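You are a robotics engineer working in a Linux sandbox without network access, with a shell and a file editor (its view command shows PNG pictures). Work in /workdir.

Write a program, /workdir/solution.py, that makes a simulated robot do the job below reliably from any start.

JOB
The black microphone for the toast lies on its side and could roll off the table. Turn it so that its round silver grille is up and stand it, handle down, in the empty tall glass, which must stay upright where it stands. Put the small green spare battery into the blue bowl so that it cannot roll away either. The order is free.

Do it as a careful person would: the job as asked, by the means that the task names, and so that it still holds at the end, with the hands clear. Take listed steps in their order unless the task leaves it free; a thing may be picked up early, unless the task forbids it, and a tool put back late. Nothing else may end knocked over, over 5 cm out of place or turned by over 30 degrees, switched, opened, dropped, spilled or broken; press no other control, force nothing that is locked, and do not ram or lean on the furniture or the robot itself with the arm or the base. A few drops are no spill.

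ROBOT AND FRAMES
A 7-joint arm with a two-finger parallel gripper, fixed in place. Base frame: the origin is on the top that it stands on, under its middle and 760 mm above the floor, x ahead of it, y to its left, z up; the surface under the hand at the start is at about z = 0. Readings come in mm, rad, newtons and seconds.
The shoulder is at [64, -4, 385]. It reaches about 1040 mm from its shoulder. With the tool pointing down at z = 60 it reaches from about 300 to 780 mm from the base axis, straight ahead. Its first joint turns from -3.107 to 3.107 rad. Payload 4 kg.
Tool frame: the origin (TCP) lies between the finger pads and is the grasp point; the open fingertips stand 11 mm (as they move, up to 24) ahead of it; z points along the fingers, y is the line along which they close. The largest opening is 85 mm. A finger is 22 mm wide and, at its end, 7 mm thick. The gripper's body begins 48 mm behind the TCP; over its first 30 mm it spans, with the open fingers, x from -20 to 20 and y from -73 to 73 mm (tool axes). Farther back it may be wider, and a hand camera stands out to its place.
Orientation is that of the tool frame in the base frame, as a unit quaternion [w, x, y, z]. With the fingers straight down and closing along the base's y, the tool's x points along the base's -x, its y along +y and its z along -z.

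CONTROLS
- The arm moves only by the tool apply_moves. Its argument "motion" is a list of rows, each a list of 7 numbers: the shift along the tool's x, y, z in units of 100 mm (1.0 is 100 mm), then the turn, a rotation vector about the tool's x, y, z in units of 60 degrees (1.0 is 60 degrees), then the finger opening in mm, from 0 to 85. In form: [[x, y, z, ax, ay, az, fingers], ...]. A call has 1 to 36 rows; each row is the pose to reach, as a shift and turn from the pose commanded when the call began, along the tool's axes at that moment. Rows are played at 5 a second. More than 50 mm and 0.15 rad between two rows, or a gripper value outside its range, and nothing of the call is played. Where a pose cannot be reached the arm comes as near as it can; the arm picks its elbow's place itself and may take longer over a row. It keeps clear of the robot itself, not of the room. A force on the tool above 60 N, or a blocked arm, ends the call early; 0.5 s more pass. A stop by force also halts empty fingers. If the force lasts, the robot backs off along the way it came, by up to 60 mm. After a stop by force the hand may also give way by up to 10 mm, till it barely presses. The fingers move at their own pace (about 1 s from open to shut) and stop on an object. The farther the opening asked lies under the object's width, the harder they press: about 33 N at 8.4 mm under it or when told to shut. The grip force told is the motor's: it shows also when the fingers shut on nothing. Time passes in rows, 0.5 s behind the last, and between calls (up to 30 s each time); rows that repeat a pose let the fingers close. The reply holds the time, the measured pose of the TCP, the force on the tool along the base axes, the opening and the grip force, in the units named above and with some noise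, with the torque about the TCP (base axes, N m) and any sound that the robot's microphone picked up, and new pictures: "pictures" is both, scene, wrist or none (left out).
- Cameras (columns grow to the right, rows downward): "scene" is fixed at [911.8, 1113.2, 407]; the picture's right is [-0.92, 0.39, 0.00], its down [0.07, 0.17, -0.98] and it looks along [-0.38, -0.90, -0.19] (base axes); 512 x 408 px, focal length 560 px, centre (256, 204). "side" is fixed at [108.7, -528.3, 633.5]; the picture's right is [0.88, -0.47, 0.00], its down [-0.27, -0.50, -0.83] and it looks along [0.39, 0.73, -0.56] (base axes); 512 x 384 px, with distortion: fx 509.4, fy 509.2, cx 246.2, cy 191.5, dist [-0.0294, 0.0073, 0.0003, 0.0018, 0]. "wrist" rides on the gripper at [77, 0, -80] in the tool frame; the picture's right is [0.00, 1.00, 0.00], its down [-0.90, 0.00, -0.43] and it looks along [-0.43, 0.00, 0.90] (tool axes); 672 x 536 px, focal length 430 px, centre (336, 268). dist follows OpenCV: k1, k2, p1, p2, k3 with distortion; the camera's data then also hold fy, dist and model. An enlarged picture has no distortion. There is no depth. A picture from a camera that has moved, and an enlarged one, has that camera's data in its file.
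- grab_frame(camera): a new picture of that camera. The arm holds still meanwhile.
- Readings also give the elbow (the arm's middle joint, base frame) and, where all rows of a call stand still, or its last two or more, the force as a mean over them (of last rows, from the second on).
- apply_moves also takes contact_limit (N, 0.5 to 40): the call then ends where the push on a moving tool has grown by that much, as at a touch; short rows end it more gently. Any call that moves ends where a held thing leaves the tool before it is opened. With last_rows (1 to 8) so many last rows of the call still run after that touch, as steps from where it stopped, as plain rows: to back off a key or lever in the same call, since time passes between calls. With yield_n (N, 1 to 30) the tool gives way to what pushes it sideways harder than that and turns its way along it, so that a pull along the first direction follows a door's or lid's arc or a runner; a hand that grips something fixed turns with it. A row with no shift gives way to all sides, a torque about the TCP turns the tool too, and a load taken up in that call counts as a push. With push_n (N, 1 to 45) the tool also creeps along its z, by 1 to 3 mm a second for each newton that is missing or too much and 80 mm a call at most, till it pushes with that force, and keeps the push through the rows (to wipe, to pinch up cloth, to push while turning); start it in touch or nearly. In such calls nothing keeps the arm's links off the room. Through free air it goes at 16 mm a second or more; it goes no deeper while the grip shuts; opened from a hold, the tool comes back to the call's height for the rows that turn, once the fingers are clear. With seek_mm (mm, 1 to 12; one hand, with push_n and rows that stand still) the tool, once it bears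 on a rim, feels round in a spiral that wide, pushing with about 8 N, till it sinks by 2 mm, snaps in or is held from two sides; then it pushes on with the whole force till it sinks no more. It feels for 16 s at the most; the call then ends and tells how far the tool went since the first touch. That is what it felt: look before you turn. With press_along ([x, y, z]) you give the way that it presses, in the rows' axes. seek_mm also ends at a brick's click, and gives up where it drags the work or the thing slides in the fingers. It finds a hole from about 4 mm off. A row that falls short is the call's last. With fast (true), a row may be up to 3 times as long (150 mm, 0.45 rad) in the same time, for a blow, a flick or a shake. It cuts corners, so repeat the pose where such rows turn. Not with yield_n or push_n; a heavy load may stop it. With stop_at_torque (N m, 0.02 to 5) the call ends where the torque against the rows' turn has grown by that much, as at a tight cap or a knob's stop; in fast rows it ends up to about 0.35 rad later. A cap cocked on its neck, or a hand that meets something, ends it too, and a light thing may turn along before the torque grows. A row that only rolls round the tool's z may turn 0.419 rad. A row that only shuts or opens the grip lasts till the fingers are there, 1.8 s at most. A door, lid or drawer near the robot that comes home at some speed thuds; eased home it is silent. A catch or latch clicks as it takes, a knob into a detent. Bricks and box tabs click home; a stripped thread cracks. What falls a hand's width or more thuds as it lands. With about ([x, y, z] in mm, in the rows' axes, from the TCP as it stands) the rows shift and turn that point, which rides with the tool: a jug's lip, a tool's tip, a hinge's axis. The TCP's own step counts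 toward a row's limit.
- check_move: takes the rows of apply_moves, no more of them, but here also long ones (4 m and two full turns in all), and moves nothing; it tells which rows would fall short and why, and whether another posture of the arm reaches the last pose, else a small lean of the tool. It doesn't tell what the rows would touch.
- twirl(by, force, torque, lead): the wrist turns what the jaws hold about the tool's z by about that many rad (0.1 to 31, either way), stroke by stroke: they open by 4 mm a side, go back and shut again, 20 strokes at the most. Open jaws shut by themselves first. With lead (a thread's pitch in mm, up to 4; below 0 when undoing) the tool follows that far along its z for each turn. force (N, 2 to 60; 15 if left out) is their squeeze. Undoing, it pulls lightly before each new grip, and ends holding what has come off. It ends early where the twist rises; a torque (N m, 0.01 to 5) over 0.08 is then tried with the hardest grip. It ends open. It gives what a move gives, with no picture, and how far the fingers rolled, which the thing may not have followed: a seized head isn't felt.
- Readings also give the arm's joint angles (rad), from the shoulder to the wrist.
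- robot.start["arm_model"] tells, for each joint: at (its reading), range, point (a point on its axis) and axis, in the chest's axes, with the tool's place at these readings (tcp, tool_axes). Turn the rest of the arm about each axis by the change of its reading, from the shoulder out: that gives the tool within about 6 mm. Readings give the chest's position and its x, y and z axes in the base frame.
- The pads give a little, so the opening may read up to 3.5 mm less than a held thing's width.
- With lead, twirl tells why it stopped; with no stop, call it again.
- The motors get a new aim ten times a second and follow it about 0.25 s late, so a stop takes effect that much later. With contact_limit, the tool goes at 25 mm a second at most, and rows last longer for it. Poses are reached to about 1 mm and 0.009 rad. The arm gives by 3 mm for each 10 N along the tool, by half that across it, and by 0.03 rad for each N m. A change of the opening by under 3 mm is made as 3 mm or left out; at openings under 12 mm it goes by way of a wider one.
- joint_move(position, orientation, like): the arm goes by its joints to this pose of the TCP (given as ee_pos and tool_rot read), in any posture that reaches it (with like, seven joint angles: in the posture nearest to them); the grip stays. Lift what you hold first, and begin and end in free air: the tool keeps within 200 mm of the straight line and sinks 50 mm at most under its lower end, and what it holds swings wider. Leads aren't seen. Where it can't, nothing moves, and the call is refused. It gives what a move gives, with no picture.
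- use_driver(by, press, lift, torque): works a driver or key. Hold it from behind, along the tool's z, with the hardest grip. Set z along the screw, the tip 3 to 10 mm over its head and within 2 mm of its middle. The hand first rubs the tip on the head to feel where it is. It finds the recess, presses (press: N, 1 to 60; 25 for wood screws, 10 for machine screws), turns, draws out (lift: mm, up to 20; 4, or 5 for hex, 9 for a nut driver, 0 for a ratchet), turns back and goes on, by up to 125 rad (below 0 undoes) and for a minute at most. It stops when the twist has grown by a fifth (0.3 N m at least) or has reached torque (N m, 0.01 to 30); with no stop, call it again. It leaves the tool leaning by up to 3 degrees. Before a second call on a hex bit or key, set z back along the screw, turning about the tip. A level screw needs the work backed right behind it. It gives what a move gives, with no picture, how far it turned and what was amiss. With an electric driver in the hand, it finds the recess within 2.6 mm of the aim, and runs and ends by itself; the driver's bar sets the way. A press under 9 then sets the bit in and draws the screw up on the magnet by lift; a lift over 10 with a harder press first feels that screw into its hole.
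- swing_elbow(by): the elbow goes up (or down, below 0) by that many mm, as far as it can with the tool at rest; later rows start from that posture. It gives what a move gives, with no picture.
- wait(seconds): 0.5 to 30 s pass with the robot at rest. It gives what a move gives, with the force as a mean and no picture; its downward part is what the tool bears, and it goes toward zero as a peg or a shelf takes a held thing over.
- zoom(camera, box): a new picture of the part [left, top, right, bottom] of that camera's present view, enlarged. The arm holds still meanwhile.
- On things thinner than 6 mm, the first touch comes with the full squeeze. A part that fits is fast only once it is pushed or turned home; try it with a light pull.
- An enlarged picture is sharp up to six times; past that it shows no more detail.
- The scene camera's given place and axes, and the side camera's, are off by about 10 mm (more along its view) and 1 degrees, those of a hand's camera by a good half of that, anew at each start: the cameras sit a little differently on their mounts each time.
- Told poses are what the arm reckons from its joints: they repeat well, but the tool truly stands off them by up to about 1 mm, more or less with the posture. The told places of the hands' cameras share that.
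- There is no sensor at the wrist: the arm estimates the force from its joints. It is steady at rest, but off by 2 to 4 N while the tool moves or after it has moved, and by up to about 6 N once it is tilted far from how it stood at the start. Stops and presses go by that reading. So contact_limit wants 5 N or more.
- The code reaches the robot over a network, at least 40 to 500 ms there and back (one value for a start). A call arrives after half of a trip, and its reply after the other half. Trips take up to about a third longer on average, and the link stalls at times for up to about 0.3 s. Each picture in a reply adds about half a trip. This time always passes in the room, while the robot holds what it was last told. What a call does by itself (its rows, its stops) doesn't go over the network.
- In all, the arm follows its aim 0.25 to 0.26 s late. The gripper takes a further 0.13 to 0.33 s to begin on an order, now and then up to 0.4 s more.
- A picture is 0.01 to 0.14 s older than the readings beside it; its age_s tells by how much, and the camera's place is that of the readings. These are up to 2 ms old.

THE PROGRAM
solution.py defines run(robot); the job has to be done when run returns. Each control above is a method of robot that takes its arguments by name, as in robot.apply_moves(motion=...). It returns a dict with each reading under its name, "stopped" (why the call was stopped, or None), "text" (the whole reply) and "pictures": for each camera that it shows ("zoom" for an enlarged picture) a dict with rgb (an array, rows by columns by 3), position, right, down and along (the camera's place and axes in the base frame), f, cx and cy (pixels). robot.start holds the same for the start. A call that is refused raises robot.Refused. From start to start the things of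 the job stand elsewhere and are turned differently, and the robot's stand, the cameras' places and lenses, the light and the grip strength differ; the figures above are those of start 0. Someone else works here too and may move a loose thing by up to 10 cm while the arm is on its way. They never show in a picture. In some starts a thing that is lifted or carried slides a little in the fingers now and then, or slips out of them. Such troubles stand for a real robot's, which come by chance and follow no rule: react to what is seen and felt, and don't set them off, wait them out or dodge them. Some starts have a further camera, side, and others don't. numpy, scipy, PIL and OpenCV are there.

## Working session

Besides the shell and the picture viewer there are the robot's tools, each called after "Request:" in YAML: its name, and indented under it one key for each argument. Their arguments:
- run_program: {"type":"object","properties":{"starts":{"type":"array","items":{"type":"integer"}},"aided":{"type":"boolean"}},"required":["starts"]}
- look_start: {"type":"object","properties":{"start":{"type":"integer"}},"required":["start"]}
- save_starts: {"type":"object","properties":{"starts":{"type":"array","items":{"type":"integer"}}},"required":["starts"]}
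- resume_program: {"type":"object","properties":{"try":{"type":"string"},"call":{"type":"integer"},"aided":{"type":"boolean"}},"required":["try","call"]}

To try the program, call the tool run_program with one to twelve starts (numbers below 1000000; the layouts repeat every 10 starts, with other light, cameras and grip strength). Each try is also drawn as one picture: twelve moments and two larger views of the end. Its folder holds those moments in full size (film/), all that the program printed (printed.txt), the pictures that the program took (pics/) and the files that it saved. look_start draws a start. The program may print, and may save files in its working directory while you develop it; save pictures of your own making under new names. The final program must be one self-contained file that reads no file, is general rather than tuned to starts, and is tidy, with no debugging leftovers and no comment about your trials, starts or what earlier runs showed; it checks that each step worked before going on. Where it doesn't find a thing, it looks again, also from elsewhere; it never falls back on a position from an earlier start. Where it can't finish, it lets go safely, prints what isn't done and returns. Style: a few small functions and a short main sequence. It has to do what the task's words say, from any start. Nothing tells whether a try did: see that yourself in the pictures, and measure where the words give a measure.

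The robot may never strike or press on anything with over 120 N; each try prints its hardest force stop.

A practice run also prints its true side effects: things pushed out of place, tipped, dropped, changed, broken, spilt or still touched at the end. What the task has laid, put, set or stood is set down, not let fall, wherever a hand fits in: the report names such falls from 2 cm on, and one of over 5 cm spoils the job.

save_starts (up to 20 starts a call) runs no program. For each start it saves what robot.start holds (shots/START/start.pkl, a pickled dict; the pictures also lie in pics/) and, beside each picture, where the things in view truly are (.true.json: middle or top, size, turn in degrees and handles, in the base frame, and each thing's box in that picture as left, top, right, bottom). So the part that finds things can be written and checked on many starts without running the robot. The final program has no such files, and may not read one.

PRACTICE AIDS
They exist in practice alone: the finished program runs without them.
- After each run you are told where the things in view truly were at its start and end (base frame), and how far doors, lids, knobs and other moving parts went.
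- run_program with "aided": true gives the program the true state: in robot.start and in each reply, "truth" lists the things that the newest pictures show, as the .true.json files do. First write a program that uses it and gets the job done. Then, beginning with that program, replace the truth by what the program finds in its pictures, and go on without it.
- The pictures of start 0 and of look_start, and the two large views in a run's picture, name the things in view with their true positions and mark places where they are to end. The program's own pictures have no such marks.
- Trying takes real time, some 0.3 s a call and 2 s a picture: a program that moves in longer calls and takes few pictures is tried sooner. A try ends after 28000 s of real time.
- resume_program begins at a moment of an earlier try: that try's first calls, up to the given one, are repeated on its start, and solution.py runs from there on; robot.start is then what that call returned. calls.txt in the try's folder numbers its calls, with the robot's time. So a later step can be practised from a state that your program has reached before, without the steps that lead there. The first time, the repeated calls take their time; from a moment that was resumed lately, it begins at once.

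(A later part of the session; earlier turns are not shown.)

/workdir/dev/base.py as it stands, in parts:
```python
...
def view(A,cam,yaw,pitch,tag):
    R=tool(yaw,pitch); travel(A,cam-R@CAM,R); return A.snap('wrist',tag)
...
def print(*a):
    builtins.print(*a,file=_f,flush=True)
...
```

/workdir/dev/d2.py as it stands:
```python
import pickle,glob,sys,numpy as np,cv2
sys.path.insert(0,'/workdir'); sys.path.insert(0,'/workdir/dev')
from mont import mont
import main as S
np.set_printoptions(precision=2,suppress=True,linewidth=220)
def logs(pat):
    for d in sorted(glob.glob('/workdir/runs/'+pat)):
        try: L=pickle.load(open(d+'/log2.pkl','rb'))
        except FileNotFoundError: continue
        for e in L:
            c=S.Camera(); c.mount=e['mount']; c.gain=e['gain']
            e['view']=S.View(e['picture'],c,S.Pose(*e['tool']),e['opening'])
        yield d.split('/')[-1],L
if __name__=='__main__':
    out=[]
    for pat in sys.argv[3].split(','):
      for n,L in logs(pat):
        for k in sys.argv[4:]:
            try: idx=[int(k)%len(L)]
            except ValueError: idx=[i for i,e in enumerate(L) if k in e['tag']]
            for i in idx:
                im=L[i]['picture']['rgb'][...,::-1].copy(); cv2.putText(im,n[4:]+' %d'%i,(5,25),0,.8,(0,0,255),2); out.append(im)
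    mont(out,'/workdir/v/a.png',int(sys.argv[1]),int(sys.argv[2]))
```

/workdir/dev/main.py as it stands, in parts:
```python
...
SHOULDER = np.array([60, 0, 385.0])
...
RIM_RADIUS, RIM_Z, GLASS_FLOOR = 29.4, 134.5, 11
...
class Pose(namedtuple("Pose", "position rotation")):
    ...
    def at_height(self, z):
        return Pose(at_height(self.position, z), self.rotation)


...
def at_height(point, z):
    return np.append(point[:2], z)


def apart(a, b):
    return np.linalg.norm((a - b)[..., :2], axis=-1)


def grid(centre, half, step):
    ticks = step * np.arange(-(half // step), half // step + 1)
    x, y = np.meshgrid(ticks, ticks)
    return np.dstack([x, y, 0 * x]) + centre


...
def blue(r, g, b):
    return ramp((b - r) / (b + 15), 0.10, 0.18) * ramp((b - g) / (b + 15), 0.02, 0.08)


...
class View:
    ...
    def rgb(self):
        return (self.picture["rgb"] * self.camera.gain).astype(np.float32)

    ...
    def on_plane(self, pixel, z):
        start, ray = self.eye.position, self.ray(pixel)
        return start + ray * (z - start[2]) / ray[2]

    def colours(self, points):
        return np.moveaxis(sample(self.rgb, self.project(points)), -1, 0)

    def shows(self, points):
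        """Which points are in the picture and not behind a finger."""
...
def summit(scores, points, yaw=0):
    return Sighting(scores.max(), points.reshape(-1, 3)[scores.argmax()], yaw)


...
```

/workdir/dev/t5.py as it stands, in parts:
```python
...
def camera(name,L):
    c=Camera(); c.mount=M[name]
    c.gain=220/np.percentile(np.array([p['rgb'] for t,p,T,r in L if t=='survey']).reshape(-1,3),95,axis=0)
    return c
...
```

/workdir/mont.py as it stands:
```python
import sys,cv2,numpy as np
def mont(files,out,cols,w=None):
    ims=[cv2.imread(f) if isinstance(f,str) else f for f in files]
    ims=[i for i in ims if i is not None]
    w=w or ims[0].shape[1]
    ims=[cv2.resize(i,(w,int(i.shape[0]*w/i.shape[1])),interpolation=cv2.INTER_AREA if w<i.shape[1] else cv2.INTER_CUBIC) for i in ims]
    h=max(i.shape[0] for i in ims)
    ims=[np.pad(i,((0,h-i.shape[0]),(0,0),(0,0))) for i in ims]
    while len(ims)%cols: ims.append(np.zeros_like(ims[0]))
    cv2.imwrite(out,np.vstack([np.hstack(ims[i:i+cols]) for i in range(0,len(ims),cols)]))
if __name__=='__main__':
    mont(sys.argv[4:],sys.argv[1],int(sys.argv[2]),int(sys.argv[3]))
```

View /workdir/v/a.png

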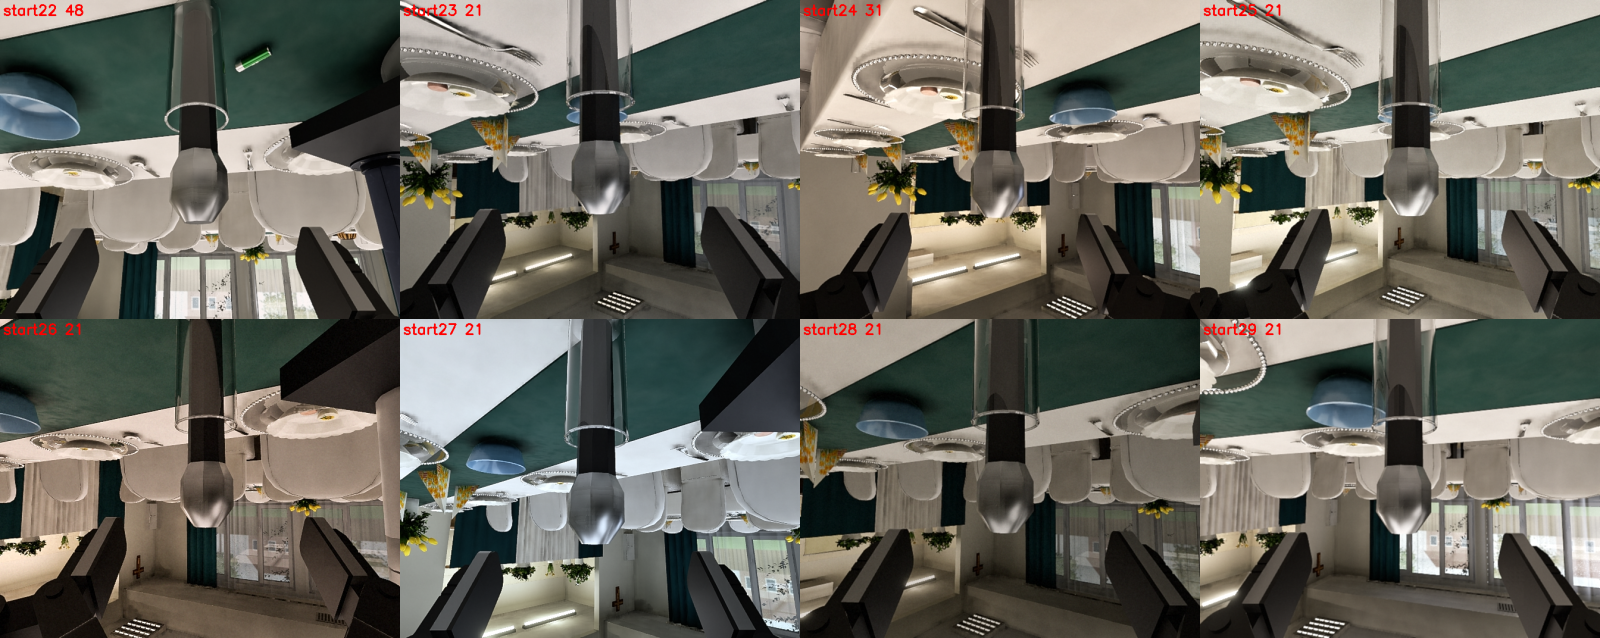

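```bash
cd /workdir && for s in 24 34; do echo == $s; grep -n "locate_rim\|calibrate" runs/008_start$s/dbg.txt | cut -c1-110; done; echo; for d in runs/00[78]_*; do echo $d $(grep "locate_rim 8 " $d/dbg.txt | cut -c18-60) $(grep -m1 calibrate $d/dbg.txt | cut -c15-); done
```

```text
== 24
20:   = locate_rim 130 0.29 [444.7 238.4 134.5] 0.0
24:   = locate_rim 130 0.31 [426.1 244.2 134.5] 0.0
28:   = locate_rim 130 0.30 [452.9 214.2 134.5] 0.0
32:   = locate_rim 130 0.33 [140.1 339.8 134.5] 0.0
54:   = locate_rim 130 0.46 [ 562.9 -346.9  134.5] 0.0
61:   = locate_rim 22 0.46 [ 562.8 -346.9  134.5] 0.0
62:   = locate_rim 22 0.43 [ 577.1 -349.2  134.5] 0.0
63:   = locate_rim 22 0.41 [ 566.5 -358.8  134.5] 0.0
64:   = locate_rim 22 0.02 [ 558.8 -367.8  134.5] 0.0
65:   = locate_rim 22 0.23 [ 562.5 -355.4  134.5] 0.0
66:   = locate_rim 22 0.51 [ 565.3 -344.   134.5] 0.0
67:   = locate_rim 22 0.07 [ 576.3 -331.   134.5] 0.0
68:   = locate_rim 22 0.00 [ 543.9 -339.9  134.5] 0.0
69:   = locate_rim 22 0.00 [ 504.9 -404.9  134.5] 0.0
70:   = locate_rim 5 0.63 [ 568.7 -353.4  134.5] 0.0
71:   = locate_rim 5 0.69 [ 567.1 -352.4  134.5] 0.0
72:   = locate_rim 5 0.61 [ 566.9 -351.3  134.5] 0.0
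73:   = locate_rim 5 0.00 [ 569.8 -357.8  134.5] 0.0
74:   = locate_rim 5 0.25 [ 568.1 -354.4  134.5] 0.0
75:   = locate_rim 5 0.63 [ 569.  -353.5  134.5] 0.0
76:   = locate_rim 5 -0.00 [ 528.1 -394.3  134.5] 0.0
77:   = locate_rim 5 0.00 [ 567.1 -348.8  134.5] 0.0
78:   = locate_rim 5 0.00 [ 528.1 -394.3  134.5] 0.0
79:   = calibrate [ 567.9 -352.2  134.5] [  1.7  -2.8 -12.6   0.4   0.2  -0.4] true [567.0, -352.0, 11.0]
169:153.8 travel<look_from<relocate_rim<carry_to_glass [548.5, -211.8, 308.3] open 34.9 F [1.5, 2.7, -2.1] q [
170:   look 26 look_from<relocate_rim<carry_to_glass<stand_microphone
171:   = locate_rim 8 0.57 [ 565.  -350.   134.5] 0.0
== 34
20:   = locate_rim 130 0.36 [447.9 249.8 134.5] 0.0
24:   = locate_rim 130 0.36 [430.1 262.2 134.5] 0.0
28:   = locate_rim 130 0.36 [495.9 238.1 134.5] 0.0
32:   = locate_rim 130 0.34 [137.4 349.1 134.5] 0.0
54:   = locate_rim 130 0.38 [605.1 297.7 134.5] 0.0
58:   = locate_rim 130 0.43 [ 409.6 -536.1  134.5] 0.0
65:   = locate_rim 22 0.43 [ 409.5 -536.2  134.5] 0.0
66:   = locate_rim 22 0.13 [ 398.2 -554.5  134.5] 0.0
67:   = locate_rim 22 0.11 [ 401.  -516.8  134.5] 0.0
68:   = locate_rim 22 0.03 [ 403.2 -556.5  134.5] 0.0
69:   = locate_rim 22 0.45 [ 391.4 -526.5  134.5] 0.0
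70:   = locate_rim 22 0.10 [ 391.3 -525.3  134.5] 0.0
71:   = locate_rim 22 0.12 [ 429.6 -542.9  134.5] 0.0
72:   = locate_rim 22 0.00 [ 410.1 -528.1  134.5] 0.0
73:   = locate_rim 22 0.00 [ 410.6 -554.1  134.5] 0.0
74:   = locate_rim 5 0.27 [ 404.5 -524.2  134.5] 0.0
75:   = locate_rim 5 0.00 [ 407.3 -523.2  134.5] 0.0
76:   = locate_rim 5 0.00 [ 364.5 -568.7  134.5] 0.0
77:   = locate_rim 5 0.11 [ 407.8 -530.7  134.5] 0.0
78:   = locate_rim 5 0.25 [ 402.1 -529.4  134.5] 0.0
79:   = locate_rim 5 0.06 [ 409.1 -529.7  134.5] 0.0
80:   = locate_rim 5 0.00 [ 403.5 -523.2  134.5] 0.0
81:   = locate_rim 5 0.00 [ 364.5 -568.7  134.5] 0.0
82:   = locate_rim 5 0.00 [ 405.5 -532.2  134.5] 0.0
83:   = calibrate None [0. 0. 0. 0. 0. 0.] true [567.0, -352.0, 11.0]
87:   = locate_rim 130 0.32 [830.3 270.  134.5] 0.0
91:   = locate_rim 130 0.60 [ 572.2 -346.3  134.5] 0.0
98:   = locate_rim 22 0.59 [ 572.2 -346.3  134.5] 0.0
99:   = locate_rim 22 0.65 [ 573.9 -356.4  134.5] 0.0
100:   = locate_rim 22 0.61 [ 561.  -346.6  134.5] 0.0
101:   = locate_rim 22 0.02 [ 561.  -364.3  134.5] 0.0
102:   = locate_rim 22 0.34 [ 575.8 -347.6  134.5] 0.0
103:   = locate_rim 22 0.59 [ 572.7 -345.2  134.5] 0.0
104:   = locate_rim 22 0.05 [ 586.1 -330.9  134.5] 0.0
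105:   = locate_rim 22 0.00 [ 514.2 -404.3  134.5] 0.0
106:   = locate_rim 22 0.00 [ 580.7 -335.3  134.5] 0.0
107:   = locate_rim 5 0.60 [ 566.4 -353.   134.5] 0.0
108:   = locate_rim 5 0.67 [ 566.6 -352.5  134.5] 0.0
109:   = locate_rim 5 0.61 [ 566.6 -352.6  134.5] 0.0
110:   = locate_rim 5 0.00 [ 568.2 -354.6  134.5] 0.0
111:   = locate_rim 5 0.34 [ 566.9 -352.4  134.5] 0.0
112:   = locate_rim 5 0.59 [ 567.  -352.5  134.5] 0.0
113:   = locate_rim 5 0.00 [ 525.7 -393.6  134.5] 0.0
114:   = locate_rim 5 0.00 [ 571.2 -350.6  134.5] 0.0
115:   = locate_rim 5 0.00 [ 571.2 -354.1  134.5] 0.0
116:   = calibrate [ 566.7 -352.6  134.5] [ 6.4 -0.5  0.2 -0.3  0.5  0.1] true [567.0, -352.0, 11.0]
206:178.5 travel<look_from<relocate_rim<carry_to_glass [547.1, -212.1, 308.0] open 35.6 F [0.7, -0.1, -2.0] q 
207:   look 31 look_from<relocate_rim<carry_to_glass<stand_microphone
208:   = locate_rim 8 0.64 [ 567.4 -350.9  134.5] 0.0

runs/007_start0 0.81 [341.3 35.9 134.5] 0.0 [341.3 36.5 134.5] [ 0.2 1.5 1.1 0.2 0. -0.6] true [341.0, 37.0, 11.0]
runs/007_start1 0.51 [ 514.9 -264. 134.5] 0.0 [ 514.5 -263.7 134.5] [ 2. 0.6 -3.9 0.1 0.5 -0.2] true [515.0, -263.0, 11.0]
runs/008_start22 0.73 [320.2 173.2 134.5] 0.0 [320.4 173.2 134.5] [ 0.8 -3.6 5.5 0. 0.3 0. ] true [321.0, 174.0, 11.0]
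runs/008_start23 0.61 [ 398.6 -287.6 134.5] 0.0 [ 398.9 -287.7 134.5] [-1.9 3.2 6.5 0.3 0.4 0.7] true [398.0, -287.0, 11.0]
runs/008_start24 0.57 [ 565. -350. 134.5] 0.0 [ 567.9 -352.2 134.5] [ 1.7 -2.8 -12.6 0.4 0.2 -0.4] true [567.0, -352.0, 11.0]
runs/008_start25 0.51 [ 478.4 -303.7 134.5] 0.0 [ 480.6 -303.8 134.5] [-7.6 -0.1 -8.6 0.2 -0.5 -0.2] true [480.0, -303.0, 11.0]
runs/008_start26 0.80 [ 130.7 -208.8 134.5] 0.0 [ 130.7 -209.1 134.5] [-5.8 4.5 -7.7 -0.2 -0.2 -0.1] true [131.0, -209.0, 11.0]
runs/008_start27 0.69 [ 65.1 -254.2 134.5] 0.0 [ 64.9 -254.6 134.5] [ 1.3 -8.8 -0.3 -0.2 0.2 0. ] true [65.0, -255.0, 11.0]
runs/008_start28 0.61 [ 274.2 -145.7 134.5] 0.0 [ 274.2 -145.9 134.5] [-5.1 1.6 3.3 -0.1 0. -0.5] true [274.0, -146.0, 11.0]
runs/008_start29 0.63 [ 471.6 -135.9 134.5] 0.0 [ 471.7 -136. 134.5] [-2.4 -1.6 0.1 -0.4 -0.2 -0.2] true [471.0, -136.0, 11.0]
runs/008_start30 0.83 [339.9 37. 134.5] 0.0 [339.9 36.9 134.5] [-1.4 3.5 -6.8 -0.2 -0.2 0.1] true [341.0, 37.0, 11.0]
runs/008_start31 0.51 [ 514.8 -262.8 134.5] 0.0 [ 515.6 -262.5 134.5] [ 1.4 2. -9.8 0. -0.2 0.7] true [515.0, -263.0, 11.0]
runs/008_start34 0.64 [ 567.4 -350.9 134.5] 0.0 None [0. 0. 0. 0. 0. 0.] true [567.0, -352.0, 11.0]
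runs/008_start35 0.54 [ 479.1 -303.6 134.5] 0.0 [ 480.7 -303.8 134.5] [ 1.3 0.5 1. 0.1 -0.4 -0.3] true [480.0, -303.0, 11.0]
```

```bash
cd /workdir/dev && python3 d2.py 4 400 '008_start[23]4' look_at_rim relocate
```

```text
(no output)
```

View /workdir/v/a.png

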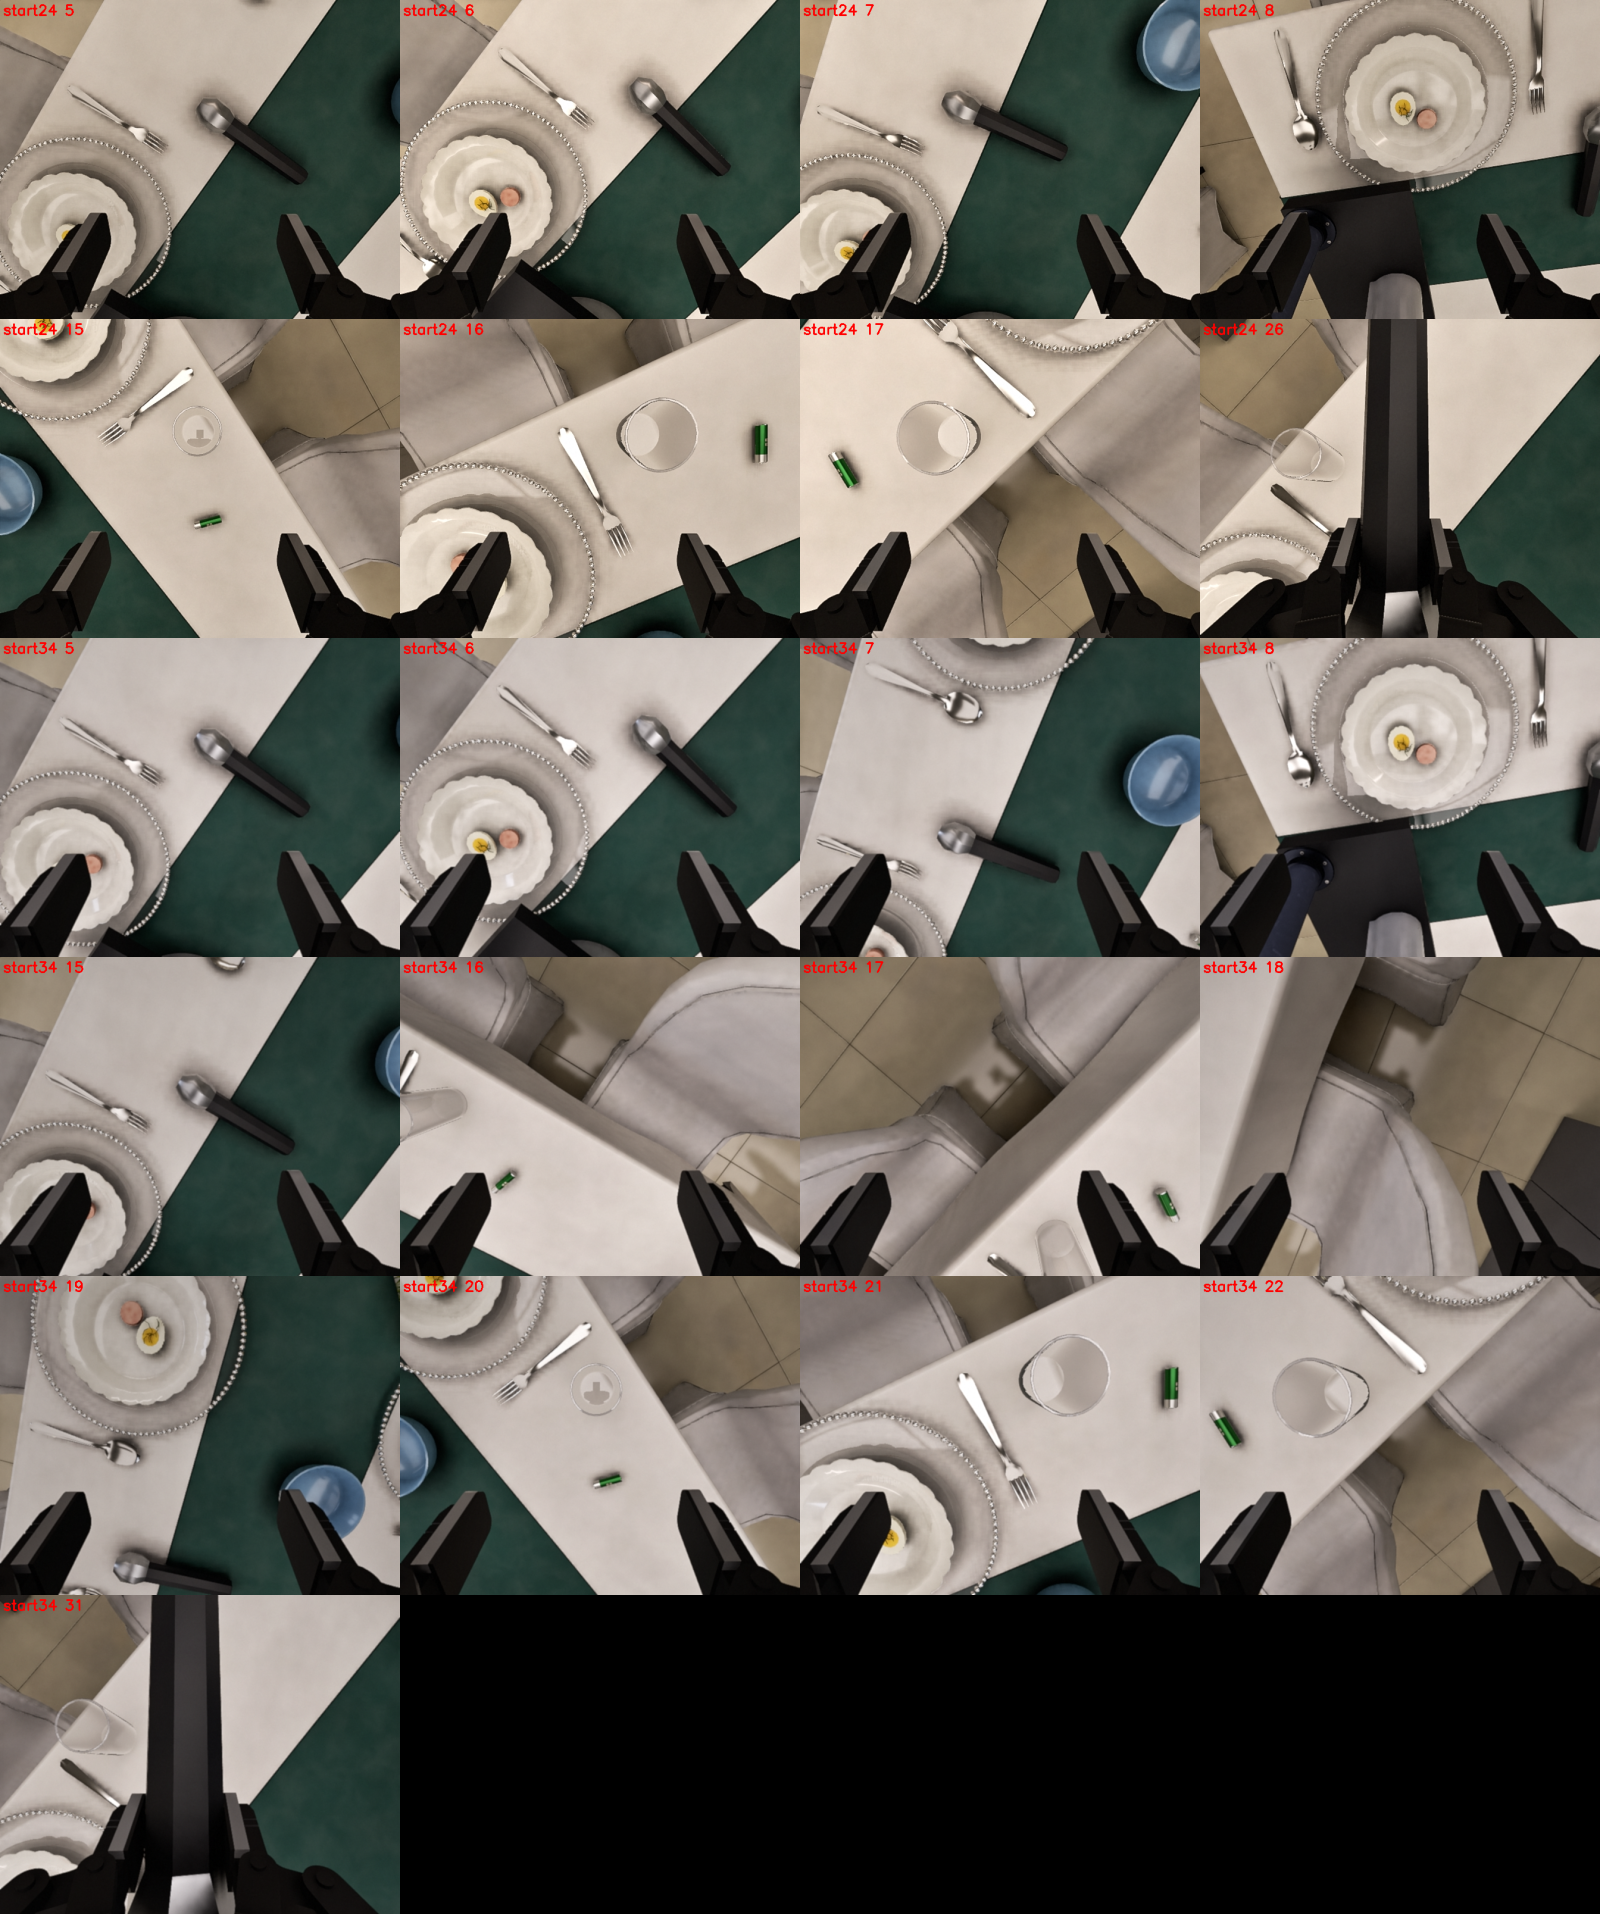

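```bash
cd /workdir/dev && cat > t26.py <<'E'
from d2 import *
from main import *
import os,time
def sector_scores(view, points, radius=RIM_RADIUS, width=1.3, n=4):
    step = points[0, 1, 0] - points[0, 0, 0]
    grey = cv2.GaussianBlur(view.colours(points).mean(0), (0, 0), 0.7)
    gx, gy = cv2.Sobel(grey, -1, 1, 0), cv2.Sobel(grey, -1, 0, 1)
    grain = np.median(cv2.Sobel(cv2.GaussianBlur(view.rgb.mean(2), (0, 0), 0.7), -1, 1, 0) ** 2)
    power = gx * gx + gy * gy + 12 * grain + 0.1
    x, y, _ = np.moveaxis(grid(0, radius + 3 * width + step, step), 2, 0)
    ring = np.exp(-0.5 * ((np.hypot(x, y) - radius) / width) ** 2)
    ang=np.arctan2(y,x); out=[]
    a,b=(gx * gx - gy * gy) / power,2 * gx * gy / power
    for k in range(n):
        r=ring*(np.cos(ang-2*np.pi*k/n)>np.cos(np.pi/n)); r=r/r.sum()
        out.append(cv2.filter2D(a,-1,r*np.cos(2*ang))+cv2.filter2D(b,-1,r*np.sin(2*ang)))
    return np.array(out)
if __name__=='__main__':
  VAR={'mean':lambda s:s.mean(0),'mix':lambda s:(s.mean(0)+s.min(0))/2,'min':lambda s:s.min(0)}
  for n,L in logs('00[78]_*'):
    g=at_height(np.array(L[-1]['T']['glass']['top']),134.5)
    points = grid(at_height(SHOULDER, RIM_Z), 800, 1.25)
    slack = cv2.getStructuringElement(cv2.MORPH_ELLIPSE, (11, 11))
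    near=apart(points,g)<22; far=apart(points,g)>50
    votes={}; mx={}
    for e in L[:5]:
        v=e['view']; v.camera.gain=L[6]['gain']
        s=sector_scores(v,points); sh=v.shows(points); ob=1 - cv2.blur(blue(*v.colours(points)), (48, 48))
        for k,f in VAR.items():
            d=ob*cv2.dilate(f(s),slack)
            for b in (0.05,0.1,0.15):
                votes[k,b]=votes.get((k,b),0)+sh*(d-b)
    o=[]
    for k,V in votes.items():
        t=V[near].max(); W=V*far; rank=0; f0=W.max()
        while W.max()>t and rank<9:
            p=summit(W,points).place; W=W*(apart(points,p)>50); rank+=1
        o.append('%s%.2f %.2f/%.2f r%d'%(k[0][:3],k[1],t,f0,rank))
    print(n[4:].ljust(8),' | '.join(o),flush=True)
E
time python3 t26.py
```

```text
start0   mea0.05 1.69/0.59 r0 | mea0.10 1.59/0.44 r0 | mea0.15 1.49/0.30 r0 | mix0.05 1.67/0.37 r0 | mix0.10 1.57/0.28 r0 | mix0.15 1.47/0.23 r0 | min0.05 1.65/0.30 r0 | min0.10 1.55/0.25 r0 | min0.15 1.45/0.20 r0
start1   mea0.05 0.92/0.56 r0 | mea0.10 0.82/0.44 r0 | mea0.15 0.72/0.34 r0 | mix0.05 0.79/0.37 r0 | mix0.10 0.69/0.27 r0 | mix0.15 0.59/0.22 r0 | min0.05 0.67/0.31 r0 | min0.10 0.57/0.26 r0 | min0.15 0.47/0.21 r0
start22  mea0.05 0.78/0.61 r0 | mea0.10 0.73/0.49 r0 | mea0.15 0.68/0.39 r0 | mix0.05 0.72/0.48 r0 | mix0.10 0.67/0.38 r0 | mix0.15 0.62/0.28 r0 | min0.05 0.66/0.45 r0 | min0.10 0.61/0.35 r0 | min0.15 0.56/0.25 r0
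start23  mea0.05 1.78/0.71 r0 | mea0.10 1.63/0.56 r0 | mea0.15 1.48/0.44 r0 | mix0.05 1.62/0.40 r0 | mix0.10 1.47/0.34 r0 | mix0.15 1.32/0.29 r0 | min0.05 1.47/0.32 r0 | min0.10 1.32/0.27 r0 | min0.15 1.17/0.22 r0
start24  mea0.05 0.39/0.79 r9 | mea0.10 0.34/0.64 r9 | mea0.15 0.29/0.49 r6 | mix0.05 0.33/0.52 r4 | mix0.10 0.28/0.37 r4 | mix0.15 0.23/0.32 r2 | min0.05 0.31/0.40 r2 | min0.10 0.26/0.35 r1 | min0.15 0.21/0.30 r1
start25  mea0.05 1.03/0.59 r0 | mea0.10 0.88/0.44 r0 | mea0.15 0.73/0.33 r0 | mix0.05 0.65/0.36 r0 | mix0.10 0.50/0.30 r0 | mix0.15 0.35/0.25 r0 | min0.05 0.33/0.33 r1 | min0.10 0.18/0.28 r1 | min0.15 0.05/0.23 r3
start26  mea0.05 1.29/0.52 r0 | mea0.10 1.19/0.42 r0 | mea0.15 1.09/0.32 r0 | mix0.05 1.08/0.41 r0 | mix0.10 0.98/0.31 r0 | mix0.15 0.88/0.25 r0 | min0.05 0.92/0.33 r0 | min0.10 0.82/0.26 r0 | min0.15 0.72/0.21 r0
start27  mea0.05 0.68/0.77 r3 | mea0.10 0.63/0.67 r2 | mea0.15 0.58/0.57 r0 | mix0.05 0.52/0.58 r2 | mix0.10 0.47/0.48 r1 | mix0.15 0.42/0.42 r0 | min0.05 0.41/0.50 r3 | min0.10 0.36/0.45 r1 | min0.15 0.31/0.40 r1
start28  mea0.05 1.50/0.70 r0 | mea0.10 1.35/0.55 r0 | mea0.15 1.20/0.42 r0 | mix0.05 1.21/0.41 r0 | mix0.10 1.06/0.31 r0 | mix0.15 0.96/0.26 r0 | min0.05 1.04/0.33 r0 | min0.10 0.94/0.28 r0 | min0.15 0.84/0.23 r0
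start29  mea0.05 1.23/0.70 r0 | mea0.10 1.13/0.60 r0 | mea0.15 1.03/0.50 r0 | mix0.05 1.09/0.53 r0 | mix0.10 0.99/0.43 r0 | mix0.15 0.89/0.33 r0 | min0.05 0.97/0.41 r0 | min0.10 0.87/0.35 r0 | min0.15 0.77/0.30 r0
start30  mea0.05 1.69/0.57 r0 | mea0.10 1.59/0.45 r0 | mea0.15 1.49/0.35 r0 | mix0.05 1.67/0.41 r0 | mix0.10 1.57/0.31 r0 | mix0.15 1.47/0.24 r0 | min0.05 1.65/0.31 r0 | min0.10 1.55/0.26 r0 | min0.15 1.45/0.21 r0
start31  mea0.05 1.17/0.59 r0 | mea0.10 1.07/0.44 r0 | mea0.15 0.97/0.32 r0 | mix0.05 1.02/0.33 r0 | mix0.10 0.92/0.28 r0 | mix0.15 0.82/0.23 r0 | min0.05 0.86/0.30 r0 | min0.10 0.76/0.25 r0 | min0.15 0.66/0.20 r0
start34  mea0.05 0.50/0.80 r6 | mea0.10 0.45/0.65 r4 | mea0.15 0.40/0.50 r4 | mix0.05 0.45/0.49 r1 | mix0.10 0.40/0.39 r0 | mix0.15 0.35/0.34 r0 | min0.05 0.43/0.37 r0 | min0.10 0.38/0.32 r0 | min0.15 0.33/0.27 r0
start35  mea0.05 1.17/0.62 r0 | mea0.10 1.02/0.47 r0 | mea0.15 0.87/0.40 r0 | mix0.05 0.70/0.45 r0 | mix0.10 0.55/0.40 r0 | mix0.15 0.40/0.35 r0 | min0.05 0.50/0.42 r0 | min0.10 0.40/0.37 r0 | min0.15 0.30/0.32 r1
real	0m55.596s
user	0m55.307s
sys	0m1.889s
```

```bash
cd /workdir/dev && cat > t27.py <<'E'
from t26 import *
VAR={'mean':lambda s:s.mean(0),'mix':lambda s:(s.mean(0)+s.min(0))/2}
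R={}
for n,L in logs('00[78]_*'):
    g=at_height(np.array(L[-1]['T']['glass']['top']),134.5)
    for i,e in enumerate(L):
        kind='look' if 'look_at_rim' in e['tag'] else 'reloc' if 'relocate' in e['tag'] else 'final' if i==len(L)-1 else None
        if not kind: continue
        v=e['view']; v.camera.gain=L[6]['gain']
        c=g if kind!='look' else v.on_plane(np.array([336,150.]),134.5)
        pts=grid(c,166,.5); ins=apart(pts,c)<130
        ss=[sector_scores(v,pts,r) for r in (29.4,28.4,30.4)]
        near=(apart(pts,g)<20)&ins; far=(apart(pts,g)>60)&ins
        for k,f in VAR.items():
          for m in (1,3):
            sc=np.max([f(s) for s in ss[:m]],0)
            if near.any(): R.setdefault((kind,k,m,'T'),[]).append(sc[near].max())
            R.setdefault((kind,k,m,'F'),[]).append(sc[far].max())
for k in sorted(R):
    a=np.sort(R[k]); print(k,a[:5] if k[3]=='T' else a[::-1][:5],'med %.2f'%np.median(a))
E
time python3 t27.py
```

```text
('final', 'mean', 1, 'F') [0.58 0.57 0.45 0.36 0.31] med 0.28
('final', 'mean', 1, 'T') [0.33 0.35 0.36 0.37 0.39] med 0.41
('final', 'mean', 3, 'F') [0.64 0.58 0.5  0.38 0.33] med 0.30
('final', 'mean', 3, 'T') [0.36 0.36 0.36 0.38 0.39] med 0.41
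('final', 'mix', 1, 'F') [0.53 0.49 0.3  0.27 0.23] med 0.21
('final', 'mix', 1, 'T') [0.17 0.18 0.18 0.19 0.21] med 0.26
('final', 'mix', 3, 'F') [0.57 0.5  0.44 0.3  0.25] med 0.22
('final', 'mix', 3, 'T') [0.17 0.19 0.2  0.21 0.23] med 0.26
('look', 'mean', 1, 'F') [0.44 0.43 0.39 0.39 0.37] med 0.25
('look', 'mean', 1, 'T') [0.34 0.37 0.41 0.42 0.43] med 0.67
('look', 'mean', 3, 'F') [0.46 0.43 0.43 0.42 0.39] med 0.25
('look', 'mean', 3, 'T') [0.47 0.49 0.5  0.51 0.54] med 0.70
('look', 'mix', 1, 'F') [0.36 0.36 0.31 0.3  0.29] med 0.12
('look', 'mix', 1, 'T') [0.32 0.34 0.35 0.39 0.39] med 0.65
('look', 'mix', 3, 'F') [0.38 0.36 0.36 0.33 0.32] med 0.14
('look', 'mix', 3, 'T') [0.43 0.47 0.48 0.48 0.49] med 0.67
('reloc', 'mean', 1, 'F') [0.34 0.32 0.31 0.3  0.25] med 0.24
('reloc', 'mean', 1, 'T') [0.51 0.51 0.51 0.54 0.56] med 0.62
('reloc', 'mean', 3, 'F') [0.35 0.32 0.31 0.3  0.28] med 0.24
('reloc', 'mean', 3, 'T') [0.51 0.51 0.51 0.54 0.58] med 0.63
('reloc', 'mix', 1, 'F') [0.26 0.2  0.2  0.19 0.16] med 0.13
('reloc', 'mix', 1, 'T') [0.47 0.48 0.5  0.52 0.53] med 0.59
('reloc', 'mix', 3, 'F') [0.27 0.21 0.2  0.19 0.16] med 0.14
('reloc', 'mix', 3, 'T') [0.47 0.48 0.5  0.52 0.55] med 0.60
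real	1m17.773s
user	1m17.904s
sys	0m0.796s
```

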